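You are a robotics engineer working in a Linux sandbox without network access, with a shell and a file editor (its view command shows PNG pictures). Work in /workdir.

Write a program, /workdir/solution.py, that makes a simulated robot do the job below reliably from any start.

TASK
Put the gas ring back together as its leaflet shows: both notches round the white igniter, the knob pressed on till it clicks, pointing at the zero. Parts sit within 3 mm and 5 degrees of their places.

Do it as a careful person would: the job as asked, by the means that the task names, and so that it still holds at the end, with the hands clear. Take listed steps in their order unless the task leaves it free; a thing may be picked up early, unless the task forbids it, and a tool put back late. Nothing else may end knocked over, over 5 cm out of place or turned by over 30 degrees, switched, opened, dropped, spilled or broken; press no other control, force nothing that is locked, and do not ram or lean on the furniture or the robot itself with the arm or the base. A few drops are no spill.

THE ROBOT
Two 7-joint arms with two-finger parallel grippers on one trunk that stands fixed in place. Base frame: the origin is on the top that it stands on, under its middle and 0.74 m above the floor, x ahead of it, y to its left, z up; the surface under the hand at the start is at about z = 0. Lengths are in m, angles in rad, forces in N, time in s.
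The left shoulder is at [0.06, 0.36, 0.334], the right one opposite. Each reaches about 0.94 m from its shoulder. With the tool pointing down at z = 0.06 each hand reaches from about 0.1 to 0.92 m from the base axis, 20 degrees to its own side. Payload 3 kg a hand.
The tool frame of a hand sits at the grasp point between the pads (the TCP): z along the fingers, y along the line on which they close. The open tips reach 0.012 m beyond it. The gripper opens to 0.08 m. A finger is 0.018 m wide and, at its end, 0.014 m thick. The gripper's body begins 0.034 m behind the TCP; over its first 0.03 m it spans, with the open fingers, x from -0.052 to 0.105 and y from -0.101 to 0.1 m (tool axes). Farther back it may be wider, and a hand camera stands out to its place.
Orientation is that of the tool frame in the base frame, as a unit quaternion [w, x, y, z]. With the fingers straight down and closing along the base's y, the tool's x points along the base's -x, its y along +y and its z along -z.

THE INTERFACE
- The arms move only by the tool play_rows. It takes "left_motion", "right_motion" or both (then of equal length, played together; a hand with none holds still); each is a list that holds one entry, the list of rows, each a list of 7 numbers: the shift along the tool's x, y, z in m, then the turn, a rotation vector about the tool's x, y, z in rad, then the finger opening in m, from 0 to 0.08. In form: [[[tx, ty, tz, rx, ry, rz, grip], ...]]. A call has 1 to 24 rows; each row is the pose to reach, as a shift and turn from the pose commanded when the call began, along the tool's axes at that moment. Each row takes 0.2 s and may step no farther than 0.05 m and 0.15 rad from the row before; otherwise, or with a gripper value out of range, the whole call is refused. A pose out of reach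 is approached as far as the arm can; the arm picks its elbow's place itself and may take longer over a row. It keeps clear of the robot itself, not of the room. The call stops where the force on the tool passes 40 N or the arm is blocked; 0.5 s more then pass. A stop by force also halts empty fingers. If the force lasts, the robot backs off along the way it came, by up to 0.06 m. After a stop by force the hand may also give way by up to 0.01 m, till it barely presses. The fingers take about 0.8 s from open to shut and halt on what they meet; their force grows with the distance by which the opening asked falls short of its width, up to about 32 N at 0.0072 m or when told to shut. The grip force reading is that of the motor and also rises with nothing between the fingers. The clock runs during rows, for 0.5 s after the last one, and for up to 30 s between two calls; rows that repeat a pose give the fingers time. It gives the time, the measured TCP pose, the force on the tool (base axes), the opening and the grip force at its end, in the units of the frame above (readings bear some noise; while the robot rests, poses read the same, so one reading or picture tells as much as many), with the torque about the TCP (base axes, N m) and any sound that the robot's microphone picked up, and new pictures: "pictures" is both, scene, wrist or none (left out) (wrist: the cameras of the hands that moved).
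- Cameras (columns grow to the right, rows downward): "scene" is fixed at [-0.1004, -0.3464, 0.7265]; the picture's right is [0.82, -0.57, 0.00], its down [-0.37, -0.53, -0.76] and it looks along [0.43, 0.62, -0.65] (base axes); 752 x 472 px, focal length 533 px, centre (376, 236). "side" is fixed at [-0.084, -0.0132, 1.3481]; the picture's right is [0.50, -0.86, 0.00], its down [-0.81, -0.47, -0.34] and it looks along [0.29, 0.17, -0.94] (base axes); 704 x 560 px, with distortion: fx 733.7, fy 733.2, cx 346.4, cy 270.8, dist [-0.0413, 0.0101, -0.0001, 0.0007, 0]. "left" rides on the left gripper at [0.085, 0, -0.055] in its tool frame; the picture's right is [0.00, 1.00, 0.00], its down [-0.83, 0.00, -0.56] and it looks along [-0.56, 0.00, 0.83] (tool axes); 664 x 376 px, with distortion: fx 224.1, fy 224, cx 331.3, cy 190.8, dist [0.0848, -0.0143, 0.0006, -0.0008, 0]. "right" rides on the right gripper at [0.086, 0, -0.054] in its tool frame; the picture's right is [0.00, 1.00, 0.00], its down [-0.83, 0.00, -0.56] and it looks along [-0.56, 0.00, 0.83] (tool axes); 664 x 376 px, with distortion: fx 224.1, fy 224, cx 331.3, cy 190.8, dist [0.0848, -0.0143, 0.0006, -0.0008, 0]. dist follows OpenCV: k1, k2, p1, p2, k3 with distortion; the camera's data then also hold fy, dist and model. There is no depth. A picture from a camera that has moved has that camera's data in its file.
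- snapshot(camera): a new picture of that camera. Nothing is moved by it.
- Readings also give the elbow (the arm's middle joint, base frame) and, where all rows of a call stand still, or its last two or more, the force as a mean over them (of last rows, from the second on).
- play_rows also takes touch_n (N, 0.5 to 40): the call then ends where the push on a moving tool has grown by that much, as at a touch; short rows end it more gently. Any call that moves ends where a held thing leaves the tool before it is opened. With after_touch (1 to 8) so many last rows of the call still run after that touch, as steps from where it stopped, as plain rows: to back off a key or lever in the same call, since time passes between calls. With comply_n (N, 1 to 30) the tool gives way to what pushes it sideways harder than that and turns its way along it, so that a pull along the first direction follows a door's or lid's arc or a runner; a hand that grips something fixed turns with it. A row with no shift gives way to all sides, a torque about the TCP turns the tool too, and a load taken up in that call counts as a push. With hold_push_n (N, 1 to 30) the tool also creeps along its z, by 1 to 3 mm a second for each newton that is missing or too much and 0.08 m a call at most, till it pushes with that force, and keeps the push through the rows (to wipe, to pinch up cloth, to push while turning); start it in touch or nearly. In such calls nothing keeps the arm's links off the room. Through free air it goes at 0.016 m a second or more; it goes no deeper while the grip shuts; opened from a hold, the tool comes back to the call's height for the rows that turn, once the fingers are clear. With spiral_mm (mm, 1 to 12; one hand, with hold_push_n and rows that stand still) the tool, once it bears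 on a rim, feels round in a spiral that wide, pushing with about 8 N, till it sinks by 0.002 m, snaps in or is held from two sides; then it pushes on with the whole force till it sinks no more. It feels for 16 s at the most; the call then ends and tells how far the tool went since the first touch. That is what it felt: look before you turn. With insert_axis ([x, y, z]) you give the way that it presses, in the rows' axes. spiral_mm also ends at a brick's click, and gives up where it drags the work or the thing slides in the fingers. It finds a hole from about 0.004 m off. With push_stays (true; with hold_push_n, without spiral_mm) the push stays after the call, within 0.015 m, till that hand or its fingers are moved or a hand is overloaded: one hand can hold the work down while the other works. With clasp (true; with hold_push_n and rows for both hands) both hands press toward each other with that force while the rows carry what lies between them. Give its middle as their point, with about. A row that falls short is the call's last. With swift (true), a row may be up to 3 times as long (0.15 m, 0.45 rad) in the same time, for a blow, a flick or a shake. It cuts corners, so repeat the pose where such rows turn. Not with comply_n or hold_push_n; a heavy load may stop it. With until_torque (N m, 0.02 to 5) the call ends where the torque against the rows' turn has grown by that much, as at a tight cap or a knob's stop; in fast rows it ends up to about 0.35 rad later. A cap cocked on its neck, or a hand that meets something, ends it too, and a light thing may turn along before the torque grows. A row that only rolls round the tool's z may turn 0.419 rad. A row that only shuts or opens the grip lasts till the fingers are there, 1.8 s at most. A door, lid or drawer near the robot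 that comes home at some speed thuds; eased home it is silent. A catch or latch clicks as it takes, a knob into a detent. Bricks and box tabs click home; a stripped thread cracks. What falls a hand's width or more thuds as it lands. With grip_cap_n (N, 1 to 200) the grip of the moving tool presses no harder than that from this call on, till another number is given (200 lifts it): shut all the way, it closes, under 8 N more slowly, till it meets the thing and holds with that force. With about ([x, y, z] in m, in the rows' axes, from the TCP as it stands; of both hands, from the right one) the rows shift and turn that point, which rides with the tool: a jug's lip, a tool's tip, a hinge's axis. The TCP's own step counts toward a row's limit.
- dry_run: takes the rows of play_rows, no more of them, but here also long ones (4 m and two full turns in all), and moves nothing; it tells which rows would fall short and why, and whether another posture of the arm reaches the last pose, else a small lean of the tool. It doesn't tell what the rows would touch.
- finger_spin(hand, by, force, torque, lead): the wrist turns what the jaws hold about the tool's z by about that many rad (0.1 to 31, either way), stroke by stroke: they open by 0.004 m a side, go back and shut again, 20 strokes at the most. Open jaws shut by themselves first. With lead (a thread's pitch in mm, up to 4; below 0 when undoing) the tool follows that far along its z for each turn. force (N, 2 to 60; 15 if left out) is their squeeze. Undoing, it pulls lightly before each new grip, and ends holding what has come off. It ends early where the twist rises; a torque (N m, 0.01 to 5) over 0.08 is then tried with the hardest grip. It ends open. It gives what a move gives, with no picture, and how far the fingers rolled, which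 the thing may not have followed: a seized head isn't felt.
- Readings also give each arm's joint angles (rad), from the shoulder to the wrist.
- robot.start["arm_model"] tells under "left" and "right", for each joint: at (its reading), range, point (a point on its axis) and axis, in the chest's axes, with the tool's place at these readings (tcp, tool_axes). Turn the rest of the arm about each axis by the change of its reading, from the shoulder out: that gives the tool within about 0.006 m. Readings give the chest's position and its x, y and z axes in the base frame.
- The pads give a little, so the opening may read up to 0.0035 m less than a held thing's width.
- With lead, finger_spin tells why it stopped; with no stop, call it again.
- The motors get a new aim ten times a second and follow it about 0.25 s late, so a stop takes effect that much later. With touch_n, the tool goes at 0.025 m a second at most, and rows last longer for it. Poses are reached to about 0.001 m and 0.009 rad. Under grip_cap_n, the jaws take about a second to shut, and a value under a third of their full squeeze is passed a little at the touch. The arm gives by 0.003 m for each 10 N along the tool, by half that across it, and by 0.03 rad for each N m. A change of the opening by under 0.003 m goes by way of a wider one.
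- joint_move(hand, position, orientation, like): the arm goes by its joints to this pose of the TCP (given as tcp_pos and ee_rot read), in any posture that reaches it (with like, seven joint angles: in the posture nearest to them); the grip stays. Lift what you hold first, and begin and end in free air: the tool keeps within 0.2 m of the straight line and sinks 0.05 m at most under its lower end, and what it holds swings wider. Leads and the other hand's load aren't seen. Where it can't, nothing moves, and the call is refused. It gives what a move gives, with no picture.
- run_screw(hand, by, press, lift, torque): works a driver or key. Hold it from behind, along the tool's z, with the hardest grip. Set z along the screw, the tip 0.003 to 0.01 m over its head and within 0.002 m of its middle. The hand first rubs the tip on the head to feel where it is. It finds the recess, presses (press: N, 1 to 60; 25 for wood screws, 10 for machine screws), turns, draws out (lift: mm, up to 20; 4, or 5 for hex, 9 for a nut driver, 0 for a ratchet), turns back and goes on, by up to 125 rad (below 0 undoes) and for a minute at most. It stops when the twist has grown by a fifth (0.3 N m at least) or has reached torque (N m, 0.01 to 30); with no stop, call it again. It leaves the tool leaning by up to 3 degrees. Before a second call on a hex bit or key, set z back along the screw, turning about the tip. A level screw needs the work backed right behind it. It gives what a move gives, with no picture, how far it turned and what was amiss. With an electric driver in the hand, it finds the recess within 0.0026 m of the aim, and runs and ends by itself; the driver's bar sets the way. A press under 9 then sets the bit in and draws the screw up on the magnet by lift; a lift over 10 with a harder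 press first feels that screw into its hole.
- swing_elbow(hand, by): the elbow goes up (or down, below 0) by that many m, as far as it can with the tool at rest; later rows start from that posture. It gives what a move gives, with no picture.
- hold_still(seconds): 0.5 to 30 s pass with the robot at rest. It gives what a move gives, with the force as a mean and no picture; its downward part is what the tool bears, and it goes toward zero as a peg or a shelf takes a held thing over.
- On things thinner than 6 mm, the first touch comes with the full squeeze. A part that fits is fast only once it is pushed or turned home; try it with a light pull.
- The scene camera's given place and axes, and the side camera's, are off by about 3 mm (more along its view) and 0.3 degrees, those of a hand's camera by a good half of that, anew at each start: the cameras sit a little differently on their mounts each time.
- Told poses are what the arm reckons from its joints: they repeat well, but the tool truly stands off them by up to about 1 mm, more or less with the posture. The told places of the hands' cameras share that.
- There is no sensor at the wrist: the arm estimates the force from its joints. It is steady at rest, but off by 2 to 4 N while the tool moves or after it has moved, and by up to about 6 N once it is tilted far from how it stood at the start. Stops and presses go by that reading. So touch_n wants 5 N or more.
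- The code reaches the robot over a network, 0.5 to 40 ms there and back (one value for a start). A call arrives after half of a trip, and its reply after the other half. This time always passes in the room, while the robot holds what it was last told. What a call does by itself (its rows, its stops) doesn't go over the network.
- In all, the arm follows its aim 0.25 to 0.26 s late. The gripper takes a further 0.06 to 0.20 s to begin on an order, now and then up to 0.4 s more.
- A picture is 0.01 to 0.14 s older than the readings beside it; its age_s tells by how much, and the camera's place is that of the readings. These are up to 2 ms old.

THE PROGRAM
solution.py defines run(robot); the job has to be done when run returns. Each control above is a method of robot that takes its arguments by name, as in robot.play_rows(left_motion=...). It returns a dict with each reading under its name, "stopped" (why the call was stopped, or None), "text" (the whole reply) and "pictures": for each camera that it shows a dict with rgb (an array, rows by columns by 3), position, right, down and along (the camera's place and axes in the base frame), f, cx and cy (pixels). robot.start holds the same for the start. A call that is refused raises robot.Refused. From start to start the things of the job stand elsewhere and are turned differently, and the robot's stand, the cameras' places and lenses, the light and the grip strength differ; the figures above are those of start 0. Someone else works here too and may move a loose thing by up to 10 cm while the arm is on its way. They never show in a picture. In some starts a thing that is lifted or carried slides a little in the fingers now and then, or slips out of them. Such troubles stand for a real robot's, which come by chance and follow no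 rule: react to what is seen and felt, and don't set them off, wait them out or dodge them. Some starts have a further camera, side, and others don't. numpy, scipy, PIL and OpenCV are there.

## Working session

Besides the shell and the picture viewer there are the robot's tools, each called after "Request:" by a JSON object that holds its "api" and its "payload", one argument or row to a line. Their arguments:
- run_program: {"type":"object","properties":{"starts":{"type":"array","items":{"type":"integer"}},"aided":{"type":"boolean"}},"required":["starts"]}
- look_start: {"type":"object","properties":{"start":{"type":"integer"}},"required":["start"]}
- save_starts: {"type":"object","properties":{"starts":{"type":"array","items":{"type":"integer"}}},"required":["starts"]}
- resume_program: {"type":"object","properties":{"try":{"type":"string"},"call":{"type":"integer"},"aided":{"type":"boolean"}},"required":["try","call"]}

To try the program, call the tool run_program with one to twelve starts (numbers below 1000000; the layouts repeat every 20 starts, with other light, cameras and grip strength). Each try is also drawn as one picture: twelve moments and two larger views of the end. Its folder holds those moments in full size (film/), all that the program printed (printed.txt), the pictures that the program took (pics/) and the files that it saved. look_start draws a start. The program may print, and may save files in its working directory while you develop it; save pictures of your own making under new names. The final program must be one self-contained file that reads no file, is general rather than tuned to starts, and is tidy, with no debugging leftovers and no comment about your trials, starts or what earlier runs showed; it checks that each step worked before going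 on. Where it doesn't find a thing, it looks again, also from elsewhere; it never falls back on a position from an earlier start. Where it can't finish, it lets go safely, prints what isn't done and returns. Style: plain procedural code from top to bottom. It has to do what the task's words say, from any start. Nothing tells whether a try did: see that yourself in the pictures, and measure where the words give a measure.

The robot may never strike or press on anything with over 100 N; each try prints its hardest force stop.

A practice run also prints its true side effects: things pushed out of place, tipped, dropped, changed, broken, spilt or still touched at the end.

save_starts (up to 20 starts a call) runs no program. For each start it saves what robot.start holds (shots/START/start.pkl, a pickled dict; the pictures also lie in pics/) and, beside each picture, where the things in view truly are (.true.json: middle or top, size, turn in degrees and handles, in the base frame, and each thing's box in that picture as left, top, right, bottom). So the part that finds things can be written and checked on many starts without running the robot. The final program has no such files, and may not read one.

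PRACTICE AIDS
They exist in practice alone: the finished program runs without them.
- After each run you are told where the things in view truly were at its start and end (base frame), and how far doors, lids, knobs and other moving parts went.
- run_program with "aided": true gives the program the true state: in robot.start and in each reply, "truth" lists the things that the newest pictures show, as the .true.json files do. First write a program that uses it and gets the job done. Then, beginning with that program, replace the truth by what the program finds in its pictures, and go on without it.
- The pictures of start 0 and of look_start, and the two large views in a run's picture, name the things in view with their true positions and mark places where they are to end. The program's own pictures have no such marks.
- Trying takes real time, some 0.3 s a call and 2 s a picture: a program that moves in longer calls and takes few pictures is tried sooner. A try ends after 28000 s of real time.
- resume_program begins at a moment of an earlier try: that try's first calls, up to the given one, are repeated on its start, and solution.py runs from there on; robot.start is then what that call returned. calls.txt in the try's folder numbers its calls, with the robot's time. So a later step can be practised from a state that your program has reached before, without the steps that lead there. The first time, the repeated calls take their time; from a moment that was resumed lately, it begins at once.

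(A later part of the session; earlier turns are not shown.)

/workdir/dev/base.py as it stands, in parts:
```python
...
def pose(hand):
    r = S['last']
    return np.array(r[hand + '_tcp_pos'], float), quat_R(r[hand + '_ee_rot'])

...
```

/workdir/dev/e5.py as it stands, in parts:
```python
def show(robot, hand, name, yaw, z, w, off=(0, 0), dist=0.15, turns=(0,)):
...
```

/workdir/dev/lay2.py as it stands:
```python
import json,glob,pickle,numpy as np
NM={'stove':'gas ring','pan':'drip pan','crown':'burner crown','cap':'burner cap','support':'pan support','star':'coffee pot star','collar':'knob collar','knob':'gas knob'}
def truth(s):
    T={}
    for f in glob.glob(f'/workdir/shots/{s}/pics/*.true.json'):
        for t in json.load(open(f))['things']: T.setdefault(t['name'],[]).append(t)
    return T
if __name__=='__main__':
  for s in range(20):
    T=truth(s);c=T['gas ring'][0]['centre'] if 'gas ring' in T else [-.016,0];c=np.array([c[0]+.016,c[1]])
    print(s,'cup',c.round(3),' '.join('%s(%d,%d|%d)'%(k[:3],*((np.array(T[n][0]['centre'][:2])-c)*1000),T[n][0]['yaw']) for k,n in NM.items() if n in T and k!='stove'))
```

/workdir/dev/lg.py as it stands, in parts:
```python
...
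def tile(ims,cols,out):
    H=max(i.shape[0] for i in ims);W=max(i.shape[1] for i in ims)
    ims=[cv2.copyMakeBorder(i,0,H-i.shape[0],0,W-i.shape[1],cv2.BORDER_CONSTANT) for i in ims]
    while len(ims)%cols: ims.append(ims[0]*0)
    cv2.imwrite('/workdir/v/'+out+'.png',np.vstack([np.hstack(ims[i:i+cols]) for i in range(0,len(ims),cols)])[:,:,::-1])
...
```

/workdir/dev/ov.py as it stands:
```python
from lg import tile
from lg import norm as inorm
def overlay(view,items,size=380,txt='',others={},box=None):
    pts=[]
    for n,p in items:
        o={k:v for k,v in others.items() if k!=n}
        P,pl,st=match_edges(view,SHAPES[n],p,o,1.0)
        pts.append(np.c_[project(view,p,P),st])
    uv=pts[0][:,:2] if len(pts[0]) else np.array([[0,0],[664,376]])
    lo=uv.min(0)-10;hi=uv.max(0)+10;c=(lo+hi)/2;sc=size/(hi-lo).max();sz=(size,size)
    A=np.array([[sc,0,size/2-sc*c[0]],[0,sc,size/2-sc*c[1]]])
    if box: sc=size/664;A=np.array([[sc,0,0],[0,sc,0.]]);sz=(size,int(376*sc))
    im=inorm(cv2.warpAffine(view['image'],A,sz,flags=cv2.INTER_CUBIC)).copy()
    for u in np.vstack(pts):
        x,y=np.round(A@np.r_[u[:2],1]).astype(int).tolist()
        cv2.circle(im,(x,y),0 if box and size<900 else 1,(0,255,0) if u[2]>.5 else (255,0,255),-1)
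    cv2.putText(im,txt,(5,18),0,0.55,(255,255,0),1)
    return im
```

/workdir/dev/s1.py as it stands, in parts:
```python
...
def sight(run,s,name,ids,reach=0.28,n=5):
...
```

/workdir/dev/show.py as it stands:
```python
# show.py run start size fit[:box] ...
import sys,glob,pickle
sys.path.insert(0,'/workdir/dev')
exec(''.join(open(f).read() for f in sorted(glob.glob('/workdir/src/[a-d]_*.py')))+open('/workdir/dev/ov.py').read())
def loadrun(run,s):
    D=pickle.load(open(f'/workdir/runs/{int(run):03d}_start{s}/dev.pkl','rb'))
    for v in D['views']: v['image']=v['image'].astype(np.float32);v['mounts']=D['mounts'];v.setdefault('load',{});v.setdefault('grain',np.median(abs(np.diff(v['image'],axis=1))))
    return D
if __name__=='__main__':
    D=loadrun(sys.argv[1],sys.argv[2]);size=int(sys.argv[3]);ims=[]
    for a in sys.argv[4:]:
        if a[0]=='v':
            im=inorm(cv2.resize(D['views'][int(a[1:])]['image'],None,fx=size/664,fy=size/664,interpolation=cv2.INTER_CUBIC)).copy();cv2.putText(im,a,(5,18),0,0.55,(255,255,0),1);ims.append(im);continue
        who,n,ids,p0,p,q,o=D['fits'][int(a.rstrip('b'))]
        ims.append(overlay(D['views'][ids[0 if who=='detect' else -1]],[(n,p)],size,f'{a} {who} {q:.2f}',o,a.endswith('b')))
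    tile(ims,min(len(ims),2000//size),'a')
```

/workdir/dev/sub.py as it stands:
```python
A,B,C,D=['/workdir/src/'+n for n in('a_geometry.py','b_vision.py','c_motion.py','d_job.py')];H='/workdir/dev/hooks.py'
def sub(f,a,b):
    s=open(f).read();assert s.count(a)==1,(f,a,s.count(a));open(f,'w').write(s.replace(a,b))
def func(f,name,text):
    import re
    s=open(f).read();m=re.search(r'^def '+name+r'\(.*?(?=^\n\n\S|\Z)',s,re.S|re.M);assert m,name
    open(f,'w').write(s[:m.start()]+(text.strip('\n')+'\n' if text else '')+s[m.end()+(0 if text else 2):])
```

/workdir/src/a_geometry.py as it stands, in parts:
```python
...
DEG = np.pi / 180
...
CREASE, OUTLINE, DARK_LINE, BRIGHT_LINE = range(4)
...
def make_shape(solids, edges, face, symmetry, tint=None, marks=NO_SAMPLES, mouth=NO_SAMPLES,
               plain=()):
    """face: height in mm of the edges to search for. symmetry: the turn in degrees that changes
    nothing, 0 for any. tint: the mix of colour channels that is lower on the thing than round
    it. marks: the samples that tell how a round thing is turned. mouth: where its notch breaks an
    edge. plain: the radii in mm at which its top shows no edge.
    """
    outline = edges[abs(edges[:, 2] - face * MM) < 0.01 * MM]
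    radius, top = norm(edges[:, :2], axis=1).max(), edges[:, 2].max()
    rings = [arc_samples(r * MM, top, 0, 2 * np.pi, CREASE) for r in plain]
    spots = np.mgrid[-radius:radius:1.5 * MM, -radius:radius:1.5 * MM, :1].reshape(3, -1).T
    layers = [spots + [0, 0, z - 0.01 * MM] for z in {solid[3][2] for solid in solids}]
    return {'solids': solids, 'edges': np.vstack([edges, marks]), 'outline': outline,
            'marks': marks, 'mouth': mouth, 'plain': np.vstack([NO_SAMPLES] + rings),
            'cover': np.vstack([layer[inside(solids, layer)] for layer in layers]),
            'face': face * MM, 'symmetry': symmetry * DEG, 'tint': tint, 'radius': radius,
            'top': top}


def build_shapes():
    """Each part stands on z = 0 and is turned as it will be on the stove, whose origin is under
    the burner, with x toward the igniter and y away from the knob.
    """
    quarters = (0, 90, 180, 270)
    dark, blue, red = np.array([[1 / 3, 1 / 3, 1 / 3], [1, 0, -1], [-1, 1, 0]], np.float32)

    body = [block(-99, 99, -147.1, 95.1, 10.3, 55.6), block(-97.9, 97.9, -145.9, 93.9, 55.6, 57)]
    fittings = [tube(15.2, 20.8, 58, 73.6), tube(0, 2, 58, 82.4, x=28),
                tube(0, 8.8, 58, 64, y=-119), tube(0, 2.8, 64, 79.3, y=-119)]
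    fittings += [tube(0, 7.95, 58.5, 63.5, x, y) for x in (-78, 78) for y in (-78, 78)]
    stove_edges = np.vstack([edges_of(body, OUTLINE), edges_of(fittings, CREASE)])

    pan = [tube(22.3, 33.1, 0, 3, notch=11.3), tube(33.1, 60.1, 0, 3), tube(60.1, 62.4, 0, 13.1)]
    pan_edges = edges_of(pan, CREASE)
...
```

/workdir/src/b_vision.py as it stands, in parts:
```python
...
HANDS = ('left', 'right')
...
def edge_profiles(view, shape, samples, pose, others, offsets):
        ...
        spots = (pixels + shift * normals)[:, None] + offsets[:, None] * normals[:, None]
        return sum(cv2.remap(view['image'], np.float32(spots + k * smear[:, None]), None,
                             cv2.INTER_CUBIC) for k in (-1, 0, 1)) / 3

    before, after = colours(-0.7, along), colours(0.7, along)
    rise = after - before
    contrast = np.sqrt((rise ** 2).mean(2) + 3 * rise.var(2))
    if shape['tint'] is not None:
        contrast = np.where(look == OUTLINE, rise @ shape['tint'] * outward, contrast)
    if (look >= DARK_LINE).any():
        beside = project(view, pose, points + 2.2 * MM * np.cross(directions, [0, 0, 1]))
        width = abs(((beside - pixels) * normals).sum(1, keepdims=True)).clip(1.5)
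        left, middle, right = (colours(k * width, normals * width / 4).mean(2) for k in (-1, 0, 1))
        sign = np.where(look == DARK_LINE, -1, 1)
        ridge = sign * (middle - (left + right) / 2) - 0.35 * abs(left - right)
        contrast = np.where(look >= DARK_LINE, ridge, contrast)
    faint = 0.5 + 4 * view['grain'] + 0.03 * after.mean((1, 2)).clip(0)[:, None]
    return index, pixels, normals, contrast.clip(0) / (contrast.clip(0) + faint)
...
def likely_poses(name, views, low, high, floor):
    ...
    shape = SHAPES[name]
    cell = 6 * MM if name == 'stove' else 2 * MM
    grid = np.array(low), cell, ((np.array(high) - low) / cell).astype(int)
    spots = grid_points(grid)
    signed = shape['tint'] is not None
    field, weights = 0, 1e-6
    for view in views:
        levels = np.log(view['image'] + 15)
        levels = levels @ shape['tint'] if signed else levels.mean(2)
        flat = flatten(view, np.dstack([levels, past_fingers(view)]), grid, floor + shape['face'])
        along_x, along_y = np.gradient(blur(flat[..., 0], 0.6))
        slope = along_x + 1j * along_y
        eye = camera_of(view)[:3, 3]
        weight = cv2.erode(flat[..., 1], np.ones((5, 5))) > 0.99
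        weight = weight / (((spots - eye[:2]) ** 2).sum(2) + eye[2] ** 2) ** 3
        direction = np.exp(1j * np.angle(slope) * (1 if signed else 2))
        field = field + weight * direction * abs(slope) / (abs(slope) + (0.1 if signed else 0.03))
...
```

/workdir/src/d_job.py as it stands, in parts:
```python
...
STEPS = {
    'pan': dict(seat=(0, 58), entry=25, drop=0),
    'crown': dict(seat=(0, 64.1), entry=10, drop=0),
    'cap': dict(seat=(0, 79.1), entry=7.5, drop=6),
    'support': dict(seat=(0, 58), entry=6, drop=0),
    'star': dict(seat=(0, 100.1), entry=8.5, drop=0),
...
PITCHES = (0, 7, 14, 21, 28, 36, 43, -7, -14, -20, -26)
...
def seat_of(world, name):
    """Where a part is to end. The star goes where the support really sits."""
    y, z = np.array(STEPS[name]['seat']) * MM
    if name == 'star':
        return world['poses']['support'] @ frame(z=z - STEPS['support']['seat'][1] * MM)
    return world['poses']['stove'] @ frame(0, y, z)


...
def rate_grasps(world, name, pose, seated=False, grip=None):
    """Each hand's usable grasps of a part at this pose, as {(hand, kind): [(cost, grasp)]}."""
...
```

View /workdir/runs/019_start2/film.png

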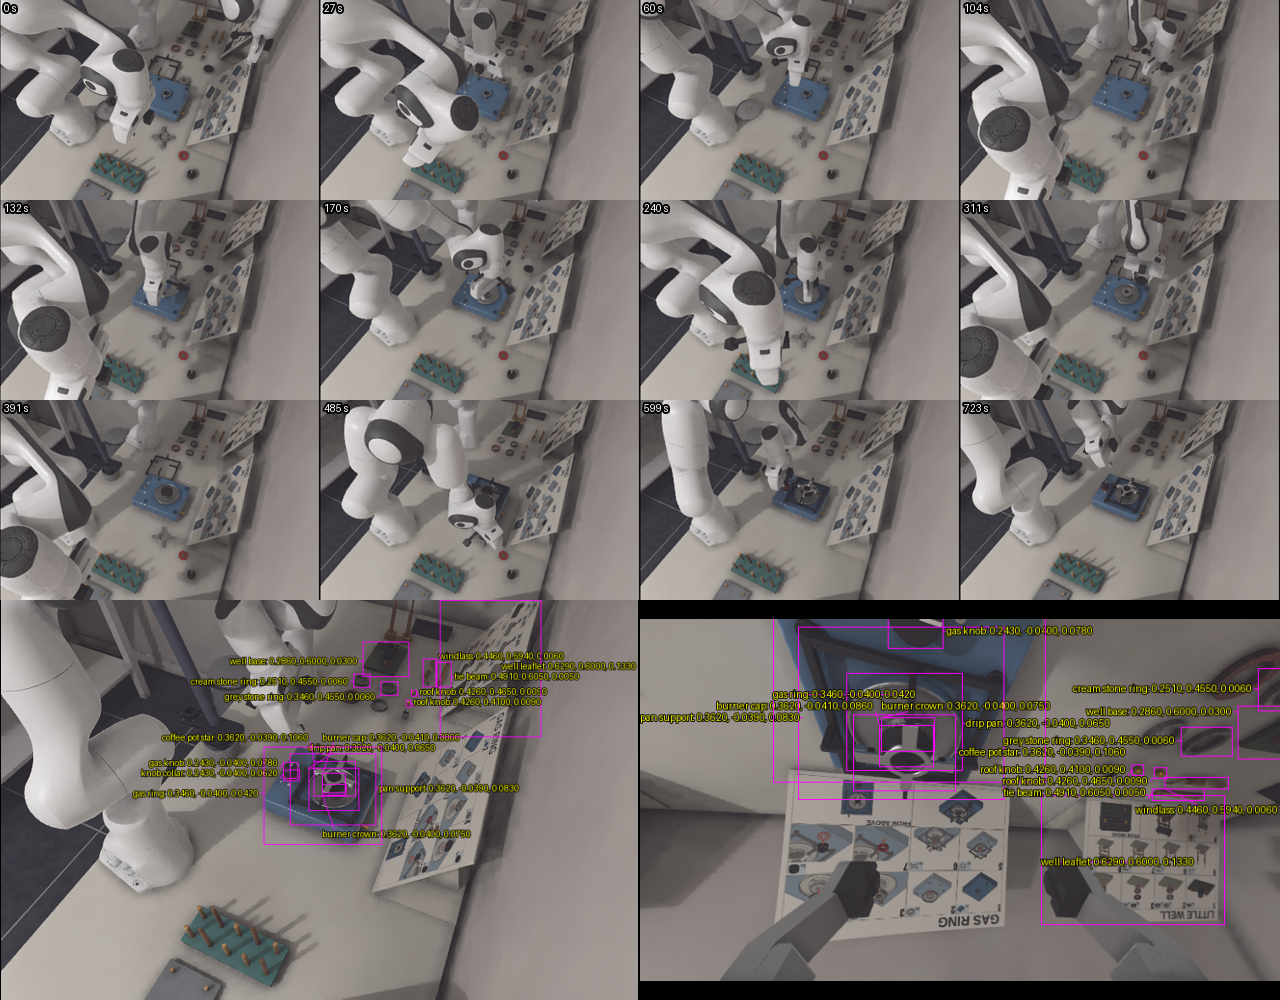

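```bash
cd /workdir && cat > dev/t12.py <<'EOF'
import sys;args=sys.argv[1:]
exec(open('/workdir/dev/show.py').read().split("if __name__")[0])
def mkworld(run,s,name):
    D=loadrun(run,s);F=D['fits'];sv=[f for f in F if f[0]=='survey'];P={'stove':sv[-1][4]}
    for f in F:
        if f[0]=='detect': P.setdefault(f[1],f[4])
    w={'poses':P,'first poses':dict(P),'done':[],'mishaps':[],'room':D['room']}
    for n in STEPS:
        if n==name: break
        P[n]=seat_of(w,n);w['done'].append(n)
    return D,w
def table(w,name,pose,seated):
    R=rate_grasps(w,name,pose,seated);T={}
    for (h,k),ch in R.items():
        for c,g in ch:
            t=pose@g['tool'];y=round(np.arctan2(-t[1,0],-t[0,0])/DEG/15)%24;T[h,k[0],y]=min(c,T.get((h,k[0],y),99))
    for h in HANDS:
        print(h[0],'   ',''.join('%4d'%(y*15) for y in range(-12,12)))
        for p in sorted(PITCHES):
            if any((h,p,y) in T for y in range(24)): print('%5d'%p,''.join('%4.0f'%T[h,p,y%24] if (h,p,y%24) in T else '   .' for y in range(-12,12)))
if args:
    D,w=mkworld(*args[:3]);name=args[2]
    table(w,name,seat_of(w,name),True)
    if args[3:]: table(w,name,w['poses'][name],False)
EOF
python dev/t12.py 19 8 collar 1;  python dev/t12.py 19 8 knob; python dev/lay2.py 2>/dev/null | head -22 | cut -c1-200
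```

```text
l     -180-165-150-135-120-105 -90 -75 -60 -45 -30 -15   0  15  30  45  60  75  90 105 120 135 150 165
  -26    .   .   .  21   .   .   .   .   .   .   .   .   .   .   .   .   .   .   .   .   .   .   .   .
   21    .   .   .   .   .   .   .   .   .   .   .  22  21  22   .   .   .   .   .   .   .   .   .   .
   28    .   .   .   .   .   .   .   .   .  17  15   .   .   .  15  18   .   .   .   .   .   .   .   .
r     -180-165-150-135-120-105 -90 -75 -60 -45 -30 -15   0  15  30  45  60  75  90 105 120 135 150 165
  -26    .   .   .   .   .   .   .   .   .   .   .   .   .   .   .   .   .   .   .   .   .  12   .   .
  -20    .   .   .   .   .   .   .   .   .   .   .   .   .   .   .   .   .   .   .   .   .  10   .   .
  -14    .   .   .  12  31   .   .   .   .   .   .   .   .   .   .   .   .   .   .   .  28  10   .   .
   -7    7   8  12  15   .   .   .   .   .   .   .   .   .   .   .   .   .   .   .   .   .  14  11   7
    0    8  10   .   .   .   .   .   .   .   .   .   .   .   .   .   .   .   .   .   .   .   .   .  10
    7    .   .   .   .   .   .   .   .   .   .  11  14  13  14  10  14   .   .   .   .   .   .   .   .
   14    .   .   .   .   .   .   .   .   .   .  12  14  13  14  12  10  29   .   .   .   .   .   .   .
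   21    .   .   .   .   .   .   .   .   .   .  11  13  13  15  13   .   .   .   .   .   .   .   .   .
   28    .   .   .   .   .   .   .   .   .  13  11   .   .   .   .   .   .   .   .   .   .   .   .   .
l     -180-165-150-135-120-105 -90 -75 -60 -45 -30 -15   0  15  30  45  60  75  90 105 120 135 150 165
  -26    .   .   .   .   .   .   .   .   .   .   .   .   .   .   .  14   .   .   .   .   6   .   .   .
  -20    .   .   .   .   .   .   .   .   .   .   .   .   .   .   .  24   9   .   .   .   5   .   .   .
  -14    .   .   .   .   .   .   .   .   .   .   .   .   .   .   .   .  10   .   .   .   9   .   .   .
   -7    .   .   .   .   .   .   .   .   .   .   .   .   .   .   .   .  10   .   .   .  20   .   .   .
    0    .   .   .   .   .   .   .  11   .   .   .   .   .   .   .   .  12  14   .   .   .   .   .   .
    7    .   .   .   .   .   .   .   5  18   .   .   .   .   .   .   .  23  26   .   .   .   .   .   .
   14    .   .   .   .   7   4   3   3   6   .   .   .   .   .   .   .   .   .   .   .   .   .   .   .
   21    .   .   .  22   5   3   2   1   2   .   .   .   .   .   .   .   .   .   .   .   .   .   .   .
   28    .   .   .  12   4   2   2   2   3   .   .   .   .   .   .   .   .   .   .   .   .   .   .   .
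   36    .   .   .   8   3   2   2   2   2   .   .   .   .   .   .   .   .   .   .   .   .   .   .   .
   43    .   .   .   6   3   2   2   2   2   6   .   .   .   .   .   .   .   .   .   .   .   .   .   .
r     -180-165-150-135-120-105 -90 -75 -60 -45 -30 -15   0  15  30  45  60  75  90 105 120 135 150 165
  -26    .   .   .   .   .   .   .   .   .   .   .   .   .   .   .   7   3   3   3   3   4   .   .   .
  -20    .   .   .   .   .   .   .   .   .   .   .   .   .   .   .  17   2   2   2   2   3   .   .   .
  -14    .   .   .   .   .   .   .   .   .   .   .   .   .   .   .   .   3   2   2   2   6   .   .   .
   -7    .   .   .   .   .   .   .   .   .   .   .   .   .   .   .   .   2   1   1   1  15   .   .   .
    0    .   .   .   .   .   .   .   .   .   .   .   .   .   .   .   .   4   4   1   4   .   .   .   .
    7    .   .   .   .   .   .   .   .   .   .   .   .   .   .   .   .  15  15   5  15   .   .   .   .
   14    .   .   .   .   2   2   4   .   .   .   .   .   .   .   .   .   .   .   .   .   .   .   .   .
   21    .   .   .  16   2   2   4   .   .   .   .   .   .   .   .   .   .   .   .   .   .   .   .   .
   28    .   .   .   6   2   3   5   .   .   .   .   .   .   .   .   .   .   .   .   .   .   .   .   .
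   36    .   .   .   3   2   3   .   .   .   .   .   .   .   .   .   .   .   .   .   .   .   .   .   .
   43    .   .   .   3   3   4   .   .   .   8   .   .   .   .   .   .   .   .   .   .   .   .   .   .
l     -180-165-150-135-120-105 -90 -75 -60 -45 -30 -15   0  15  30  45  60  75  90 105 120 135 150 165
  -26    .   .   .  18   .   .   .   .   .   .   .   .   .   .   .   .   .   .   .   .   .   .   .   .
   21    .   .   .   .   .   .   .   .   .   .   .  19  18  19   .   .   .   .   .   .   .   .   .   .
   28    .   .   .   .   .   .   .   .   .  25  12   .   .   .  12  25   .   .   .   .   .   .   .   .
r     -180-165-150-135-120-105 -90 -75 -60 -45 -30 -15   0  15  30  45  60  75  90 105 120 135 150 165
  -26    .   .   .   .   .   .   .   .   .   .   .   .   .   .   .   .   .   .   .   .   .   9   .   .
  -20    .   .   .   .   .   .   .   .   .   .   .   .   .   .   .   .   .   .   .   .   .   7   .   .
  -14    .   .   .  10  30   .   .   .   .   .   .   .   .   .   .   .   .   .   .   .  27   8   .   .
   -7    3   3   8  13   .   .   .   .   .   .   .   .   .   .   .   .   .   .   .   .   .  13   7   3
    0    8  10   .   .   .   .   .   .   .   .   .   .   .   .   .   .   .   .   .   .   .   .   .  10
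    7    .   .   .   .   .   .   .   .   .   .   8  11  10  11   7  12   .   .   .   .   .   .   .   .
   14    .   .   .   .   .   .   .   .   .   .   7  10   9  10   7   8  28   .   .   .   .   .   .   .
   21    .   .   .   .   .   .   .   .   .   .   6  10  10  12   8   .   .   .   .   .   .   .   .   .
   28    .   .   .   .   .   .   .   .   .  20   8   .   .   .   .   .   .   .   .   .   .   .   .   .
0 cup [0.362 0.26 ] pan(-176,-228|128) cro(29,160|-75) cap(138,298|-35) sup(-137,228|10) sta(-6,-180|167) col(-8,-298|-137) kno(96,-179|-100)
1 cup [0. 0.] pan(272,-242|162) cro(365,112|-5) cap(585,252|110) sup(215,161|92) sta(436,-215|130) col(199,-365|-8) kno(405,-341|-109)
2 cup [0. 0.] pan(119,-212|84) cro(399,121|147) cap(496,275|65) sup(253,169|-177) sta(431,-236|112) col(548,-279|90) kno(608,-344|-74)
3 cup [0.362 0.06 ] pan(-93,-216|-174) cro(76,210|110) cap(49,300|114) sup(-132,220|-99) sta(74,-175|130) col(-39,-337|-65) kno(125,-372|9)
4 cup [0. 0.] pan(226,-191|22) cro(455,305|-117) cap(479,210|9) sup(251,244|46) sta(397,-174|133) col(487,-356|19) kno(557,-365|110)
5 cup [0.362 0.36 ] pan(-121,-279|-118) cro(68,147|-5) cap(-4,230|-161) sup(-163,237|-177) sta(60,-206|126) col(198,-311|10) kno(34,-323|-115)
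6 cup [0. 0.] pan(130,-204|-129) cro(411,203|-28) cap(430,300|-119) sup(248,245|22) sta(368,-165|145) col(426,-371|-50) kno(413,-280|-165)
7 cup [0.362 0.01 ] pan(-110,-190|-6) cro(2,230|-32) cap(118,297|91) sup(-145,256|-98) sta(50,-188|123) col(21,-310|-58) kno(120,-416|166)
8 cup [0.362 0.36 ] pan(-158,-287|-85) cro(79,153|-13) cap(60,251|-1) sup(-126,206|91) sta(27,-217|107) col(-91,-165|-103) kno(117,-324|-56)
9 cup [0. 0.] pan(235,-272|67) cro(413,123|-27) cap(443,265|-147) sup(140,169|176) sta(404,-227|117) col(549,-378|-170) kno(392,-361|-85)
10 cup [0. 0.] pan(206,-257|-104) cro(459,110|-98) cap(483,280|85) sup(292,163|-91) sta(415,-244|-149) col(590,-378|37) kno(246,-373|10)
11 cup [0.362 0.46 ] pan(-145,-291|-165) cro(105,158|-80) cap(6,184|-142) sup(-193,223|79) sta(22,-237|117) col(139,-248|97) kno(155,-363|106)
12 cup [ 0.362 -0.04 ] pan(-71,-187|173) cro(99,308|13) cap(88,187|-135) sup(-138,236|180) sta(83,-182|129) col(266,-304|133) kno(111,-335|15)
13 cup [0. 0.] pan(64,-149|-59) cro(388,223|-5) cap(404,310|-80) sup(230,260|-8) sta(262,-213|-94) col(334,-319|-159) kno(399,-256|114)
14 cup [0. 0.] pan(206,-244|27) cro(444,193|86) cap(530,364|162) sup(93,182|178) sta(399,-180|123) col(389,-311|42) kno(469,-313|-115)
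15 cup [0. 0.] pan(297,-311|-77) cro(414,84|-7) cap(472,181|117) sup(264,120|83) sta(453,-266|6) col(445,-417|86) kno(544,-408|178)
16 cup [0.362 0.06 ] pan(-229,-176|-2) cro(42,190|69) cap(163,262|84) sup(-120,209|173) sta(67,-189|123) col(-76,-227|162) kno(170,-341|-62)
17 cup [0. 0.] pan(265,-250|174) cro(553,258|129) cap(413,194|37) sup(187,193|-177) sta(430,-246|137) col(543,-377|168) kno(465,-362|31)
18 cup [0.362 0.36 ] pan(-170,-266|137) cro(174,228|34) cap(79,188|-57) sup(-130,207|174) sta(74,-175|130) col(84,-323|-29) kno(209,-351|-78)
19 cup [ 0.362 -0.04 ] pan(-104,-285|-113) cro(59,184|174) cap(43,265|9) sup(-190,253|7) sta(77,-195|-166) col(-42,-144|39) kno(267,-290|2)
```

```bash
cd /workdir && sed -n '/PICK knob/,/LETGO/p' runs/019_start2/log.txt | grep -E "sight_load|is_seated" | cut -c1-150; python dev/show.py 19 2 330 223b 223 229b 229 244b 244
```

```text
  586   f221 sight_load knob v133/1 q0.57 [0.03 0.01 0.03|-0.04 0.07 -13.33]  
  586   f222 sight_load knob v133/1 q0.62 [-0.00 -0.10 0.04|-0.27 0.50 -16.13] T([0.243, -0.041] y-91.0 t0 z0.121)
  591   f224 sight_load knob v134/1 q0.42 [-0.06 0.04 0.06|-0.01 0.07 -5.04]  
  591   f225 sight_load knob v134/1 q0.23 [-0.12 -0.48 0.19|-0.91 0.24 -7.53] T([0.243, -0.04] y-79.0 t0 z0.101)
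  594   f227 sight_load knob v135/1 q0.36 [0.01 0.09 0.10|0.05 0.09 1.59]  
  594   f228 sight_load knob v135/1 q0.48 [-0.50 2.66 1.06|10.27 1.24 6.90] T([0.243, -0.039] y-87.0 t0 z0.09)
  599   f230 sight_load knob v136/1 q0.33 [-0.01 0.02 0.04|-0.02 0.05 -15.04]  
  599   f231 sight_load knob v136/1 q0.45 [-0.26 -5.50 0.86|-11.78 -1.51 -15.95] T([0.242, -0.04] y-99.0 t10 z0.082)
  606   f233 sight_load knob v137/1 q0.33 [-0.04 -0.07 -0.08|0.01 -0.09 0.97]  
  606   f234 sight_load knob v137/1 q0.44 [-0.02 2.75 -0.22|4.15 -0.56 0.75] T([0.246, -0.039] y-83.0 t2 z0.082)
  609   f236 sight_load knob v138/1 q0.36 [0.09 -0.05 -0.09|-0.01 -0.13 8.32]  
  609   f237 sight_load knob v138/1 q0.51 [-0.57 0.78 -0.82|-2.43 -0.14 8.06] T([0.244, -0.039] y-84.0 t3 z0.082)
  612   f239 sight_load knob v139/1 q0.38 [0.00 0.08 0.10|0.04 0.12 -0.92]  
  612   f240 sight_load knob v139/1 q0.44 [0.02 -0.78 0.43|0.29 0.80 2.64] T([0.243, -0.04] y-92.0 t1 z0.083)
  622   f244 is_seated knob v142/2 q0.38 [-0.04 -0.23 0.16|-0.04 0.16 -0.39] T([0.243, -0.04] y-91.0 t0 z0.067)
```

View /workdir/v/a.png

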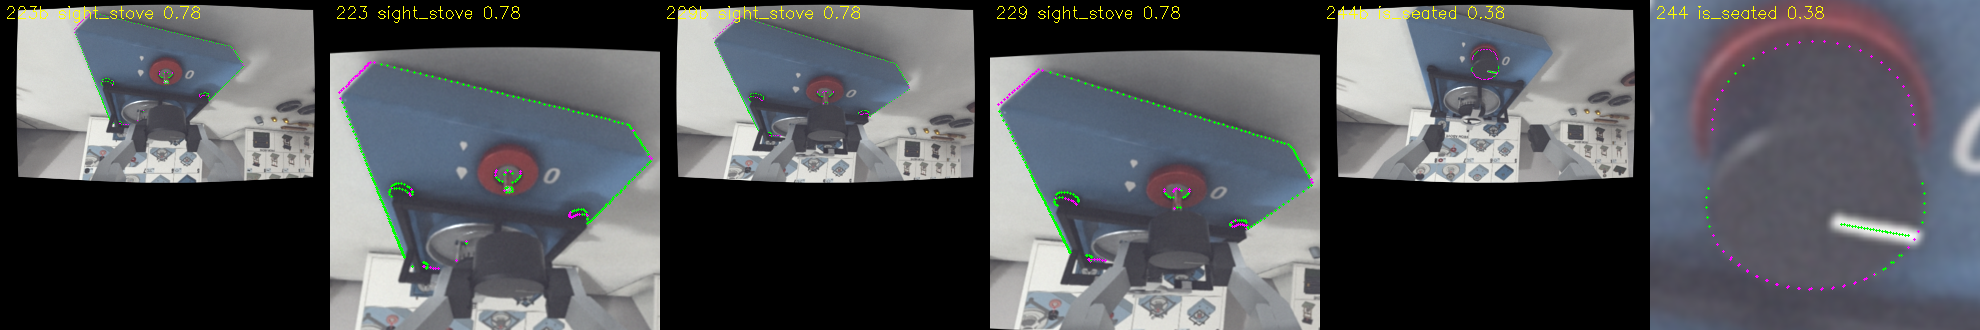

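```bash
cd /workdir && grep -E "sightings" runs/019_start2/log.txt | cut -c1-190 | head -5; cat > /tmp/e6.py <<'EOF'
exec(open('/workdir/dev/sub.py').read())
sub(A,"""    dark, blue, red = np.array([[1 / 3, 1 / 3, 1 / 3], [1, 0, -1], [-1, 1, 0]], np.float32)
""","""    dark, blue, red = [[0.7, 0.3, 0], [0, 0.3, 0.7]], [[1, 0, -1]], [[-1, 1, 0]]
""")
sub(A,"""tint: the mix of colour channels that is lower on the thing than round
    it. marks: the samples that tell how a round thing is turned. mouth: where its notch breaks an
    edge. plain:""","""tint: mixes of colour channels, one of which is lower on the thing than
    round it. marks: the samples that tell how a round thing is turned. mouth: where its notch
    breaks an edge. plain:""")
sub(B,"""        contrast = np.where(look == OUTLINE, rise @ shape['tint'] * outward, contrast)
""","""        tinted = np.max([rise @ mix * outward for mix in shape['tint']], 0)
        contrast = np.where(look == OUTLINE, tinted, contrast)
""")
sub(B,"levels @ shape['tint'] if signed","levels @ np.float32(shape['tint']).mean(0) if signed")
sub('/workdir/dev/s1.py',"'room':D['room']}","'room':D['room'],'first views':[D['views'][i] for i in [f for f in D['fits'] if f[0]=='survey'][-1][2]],'first poses':{f[1]:f[4] for f in D['fits'][::-1] if f[0]=='detect'}}")
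EOF
python /tmp/e6.py; cat > /tmp/v2.py <<'EOF'
import sys;sys.argv=['x']
exec(open('/workdir/dev/s1.py').read().split("if args:")[0])
ims=[]
D=loadrun(19,2);S=[f[2] for f in D['fits'] if f[0]=='sightings' and 'cap' in f[1]]
for a in [(19,2,'cap',S[0]),(19,2,'cap',S[1]),(16,9,'cap',[72,73,74]),(16,9,'cap',[136,137,138])]:
    D,V,w,r=sight(*a,reach=0,n=4)
    q,sh,p=r[0]
    ims+=[overlay(v,[(sh,p)],220,sh,w['poses'],False) for v in V]
tile(ims,6,'a')
EOF
python /tmp/v2.py
```

```text
  177   f39 sightings pan v32 q0.75 (362.1 -40.8 57.4|-93.9 0.6 0.3) T([0.363, -0.04] y-95.0 t0 z0.058) pan:0.35
  274   f71 sightings upturned_cap v50 q0.85 (576.1 232.6 6.2|-0.1 -0.4 -0.3) T([0.577, 0.233] y65.0 t0 z0.0) cap:0.83 uptu:0.31
  328   f83 sightings upturned_cap v61 q0.51 (117.6 -214.5 0.0|-0.1 0.0 0.0) T([0.119, -0.213] y36.0 t0 z0.0) cap:0.48 cap:0.48 cap:0.48 cap:0.48
  330   f84 sightings upturned_cap v62 q0.90 (117.6 -214.6 0.0|-1.3 0.0 0.0) T([0.119, -0.213] y36.0 t0 z0.0) cap:0.85 cap:0.85
  344   f87 sightings cap v64 q0.51 (119.4 -211.6 0.0|0.0 0.0 0.0) T([0.119, -0.213] y36.0 t0 z0.0) uptu:0.49
== 19 2 cap [50, 51, 52] [0.577, 0.233, 0.007] y 65.0 t 0 7.6s
  0.86 upturned cap [-0.9 -0.4  6.1] tilt 1 yaw -0
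  0.83 cap [-0.9 -0.4 -0.1] tilt 0 yaw -0
  0.42 upturned cap [ 3.3 -0.7 -0.1] tilt 0 yaw 0
  0.21 upturned cap [ -8.1 -22.1  -0. ] tilt 0 yaw 0
== 19 2 cap [61] [0.119, -0.213, 0.007] y 36.0 t 0 1.2s
  0.51 upturned cap [-1.4 -1.5 -0.1] tilt 0 yaw 0
  0.48 cap [ 0.2  1.3 -0.1] tilt 0 yaw -0
== 16 9 cap [72, 73, 74] [0.45, 0.152, 0.007] y 72.0 t 180 1.0s
  0.86 upturned cap [ 0.3  1.4 -0.1] tilt 0 yaw -0
  0.28 cap [-2.3  3.8 -0.1] tilt 0 yaw 0
== 16 9 cap [136, 137, 138] [0.356, -0.035, 0.093] y 15.0 t 180 6.9s
  0.76 upturned cap [-0.   0.6  0.2] tilt 0 yaw 0
  0.67 cap [-0.   0.6 -5.8] tilt 0 yaw -0
  0.00 cap [  7.2   7.2 -86. ] tilt 0 yaw 0
  0.00 cap [ 15.2  21.2 -86. ] tilt 0 yaw 0
```

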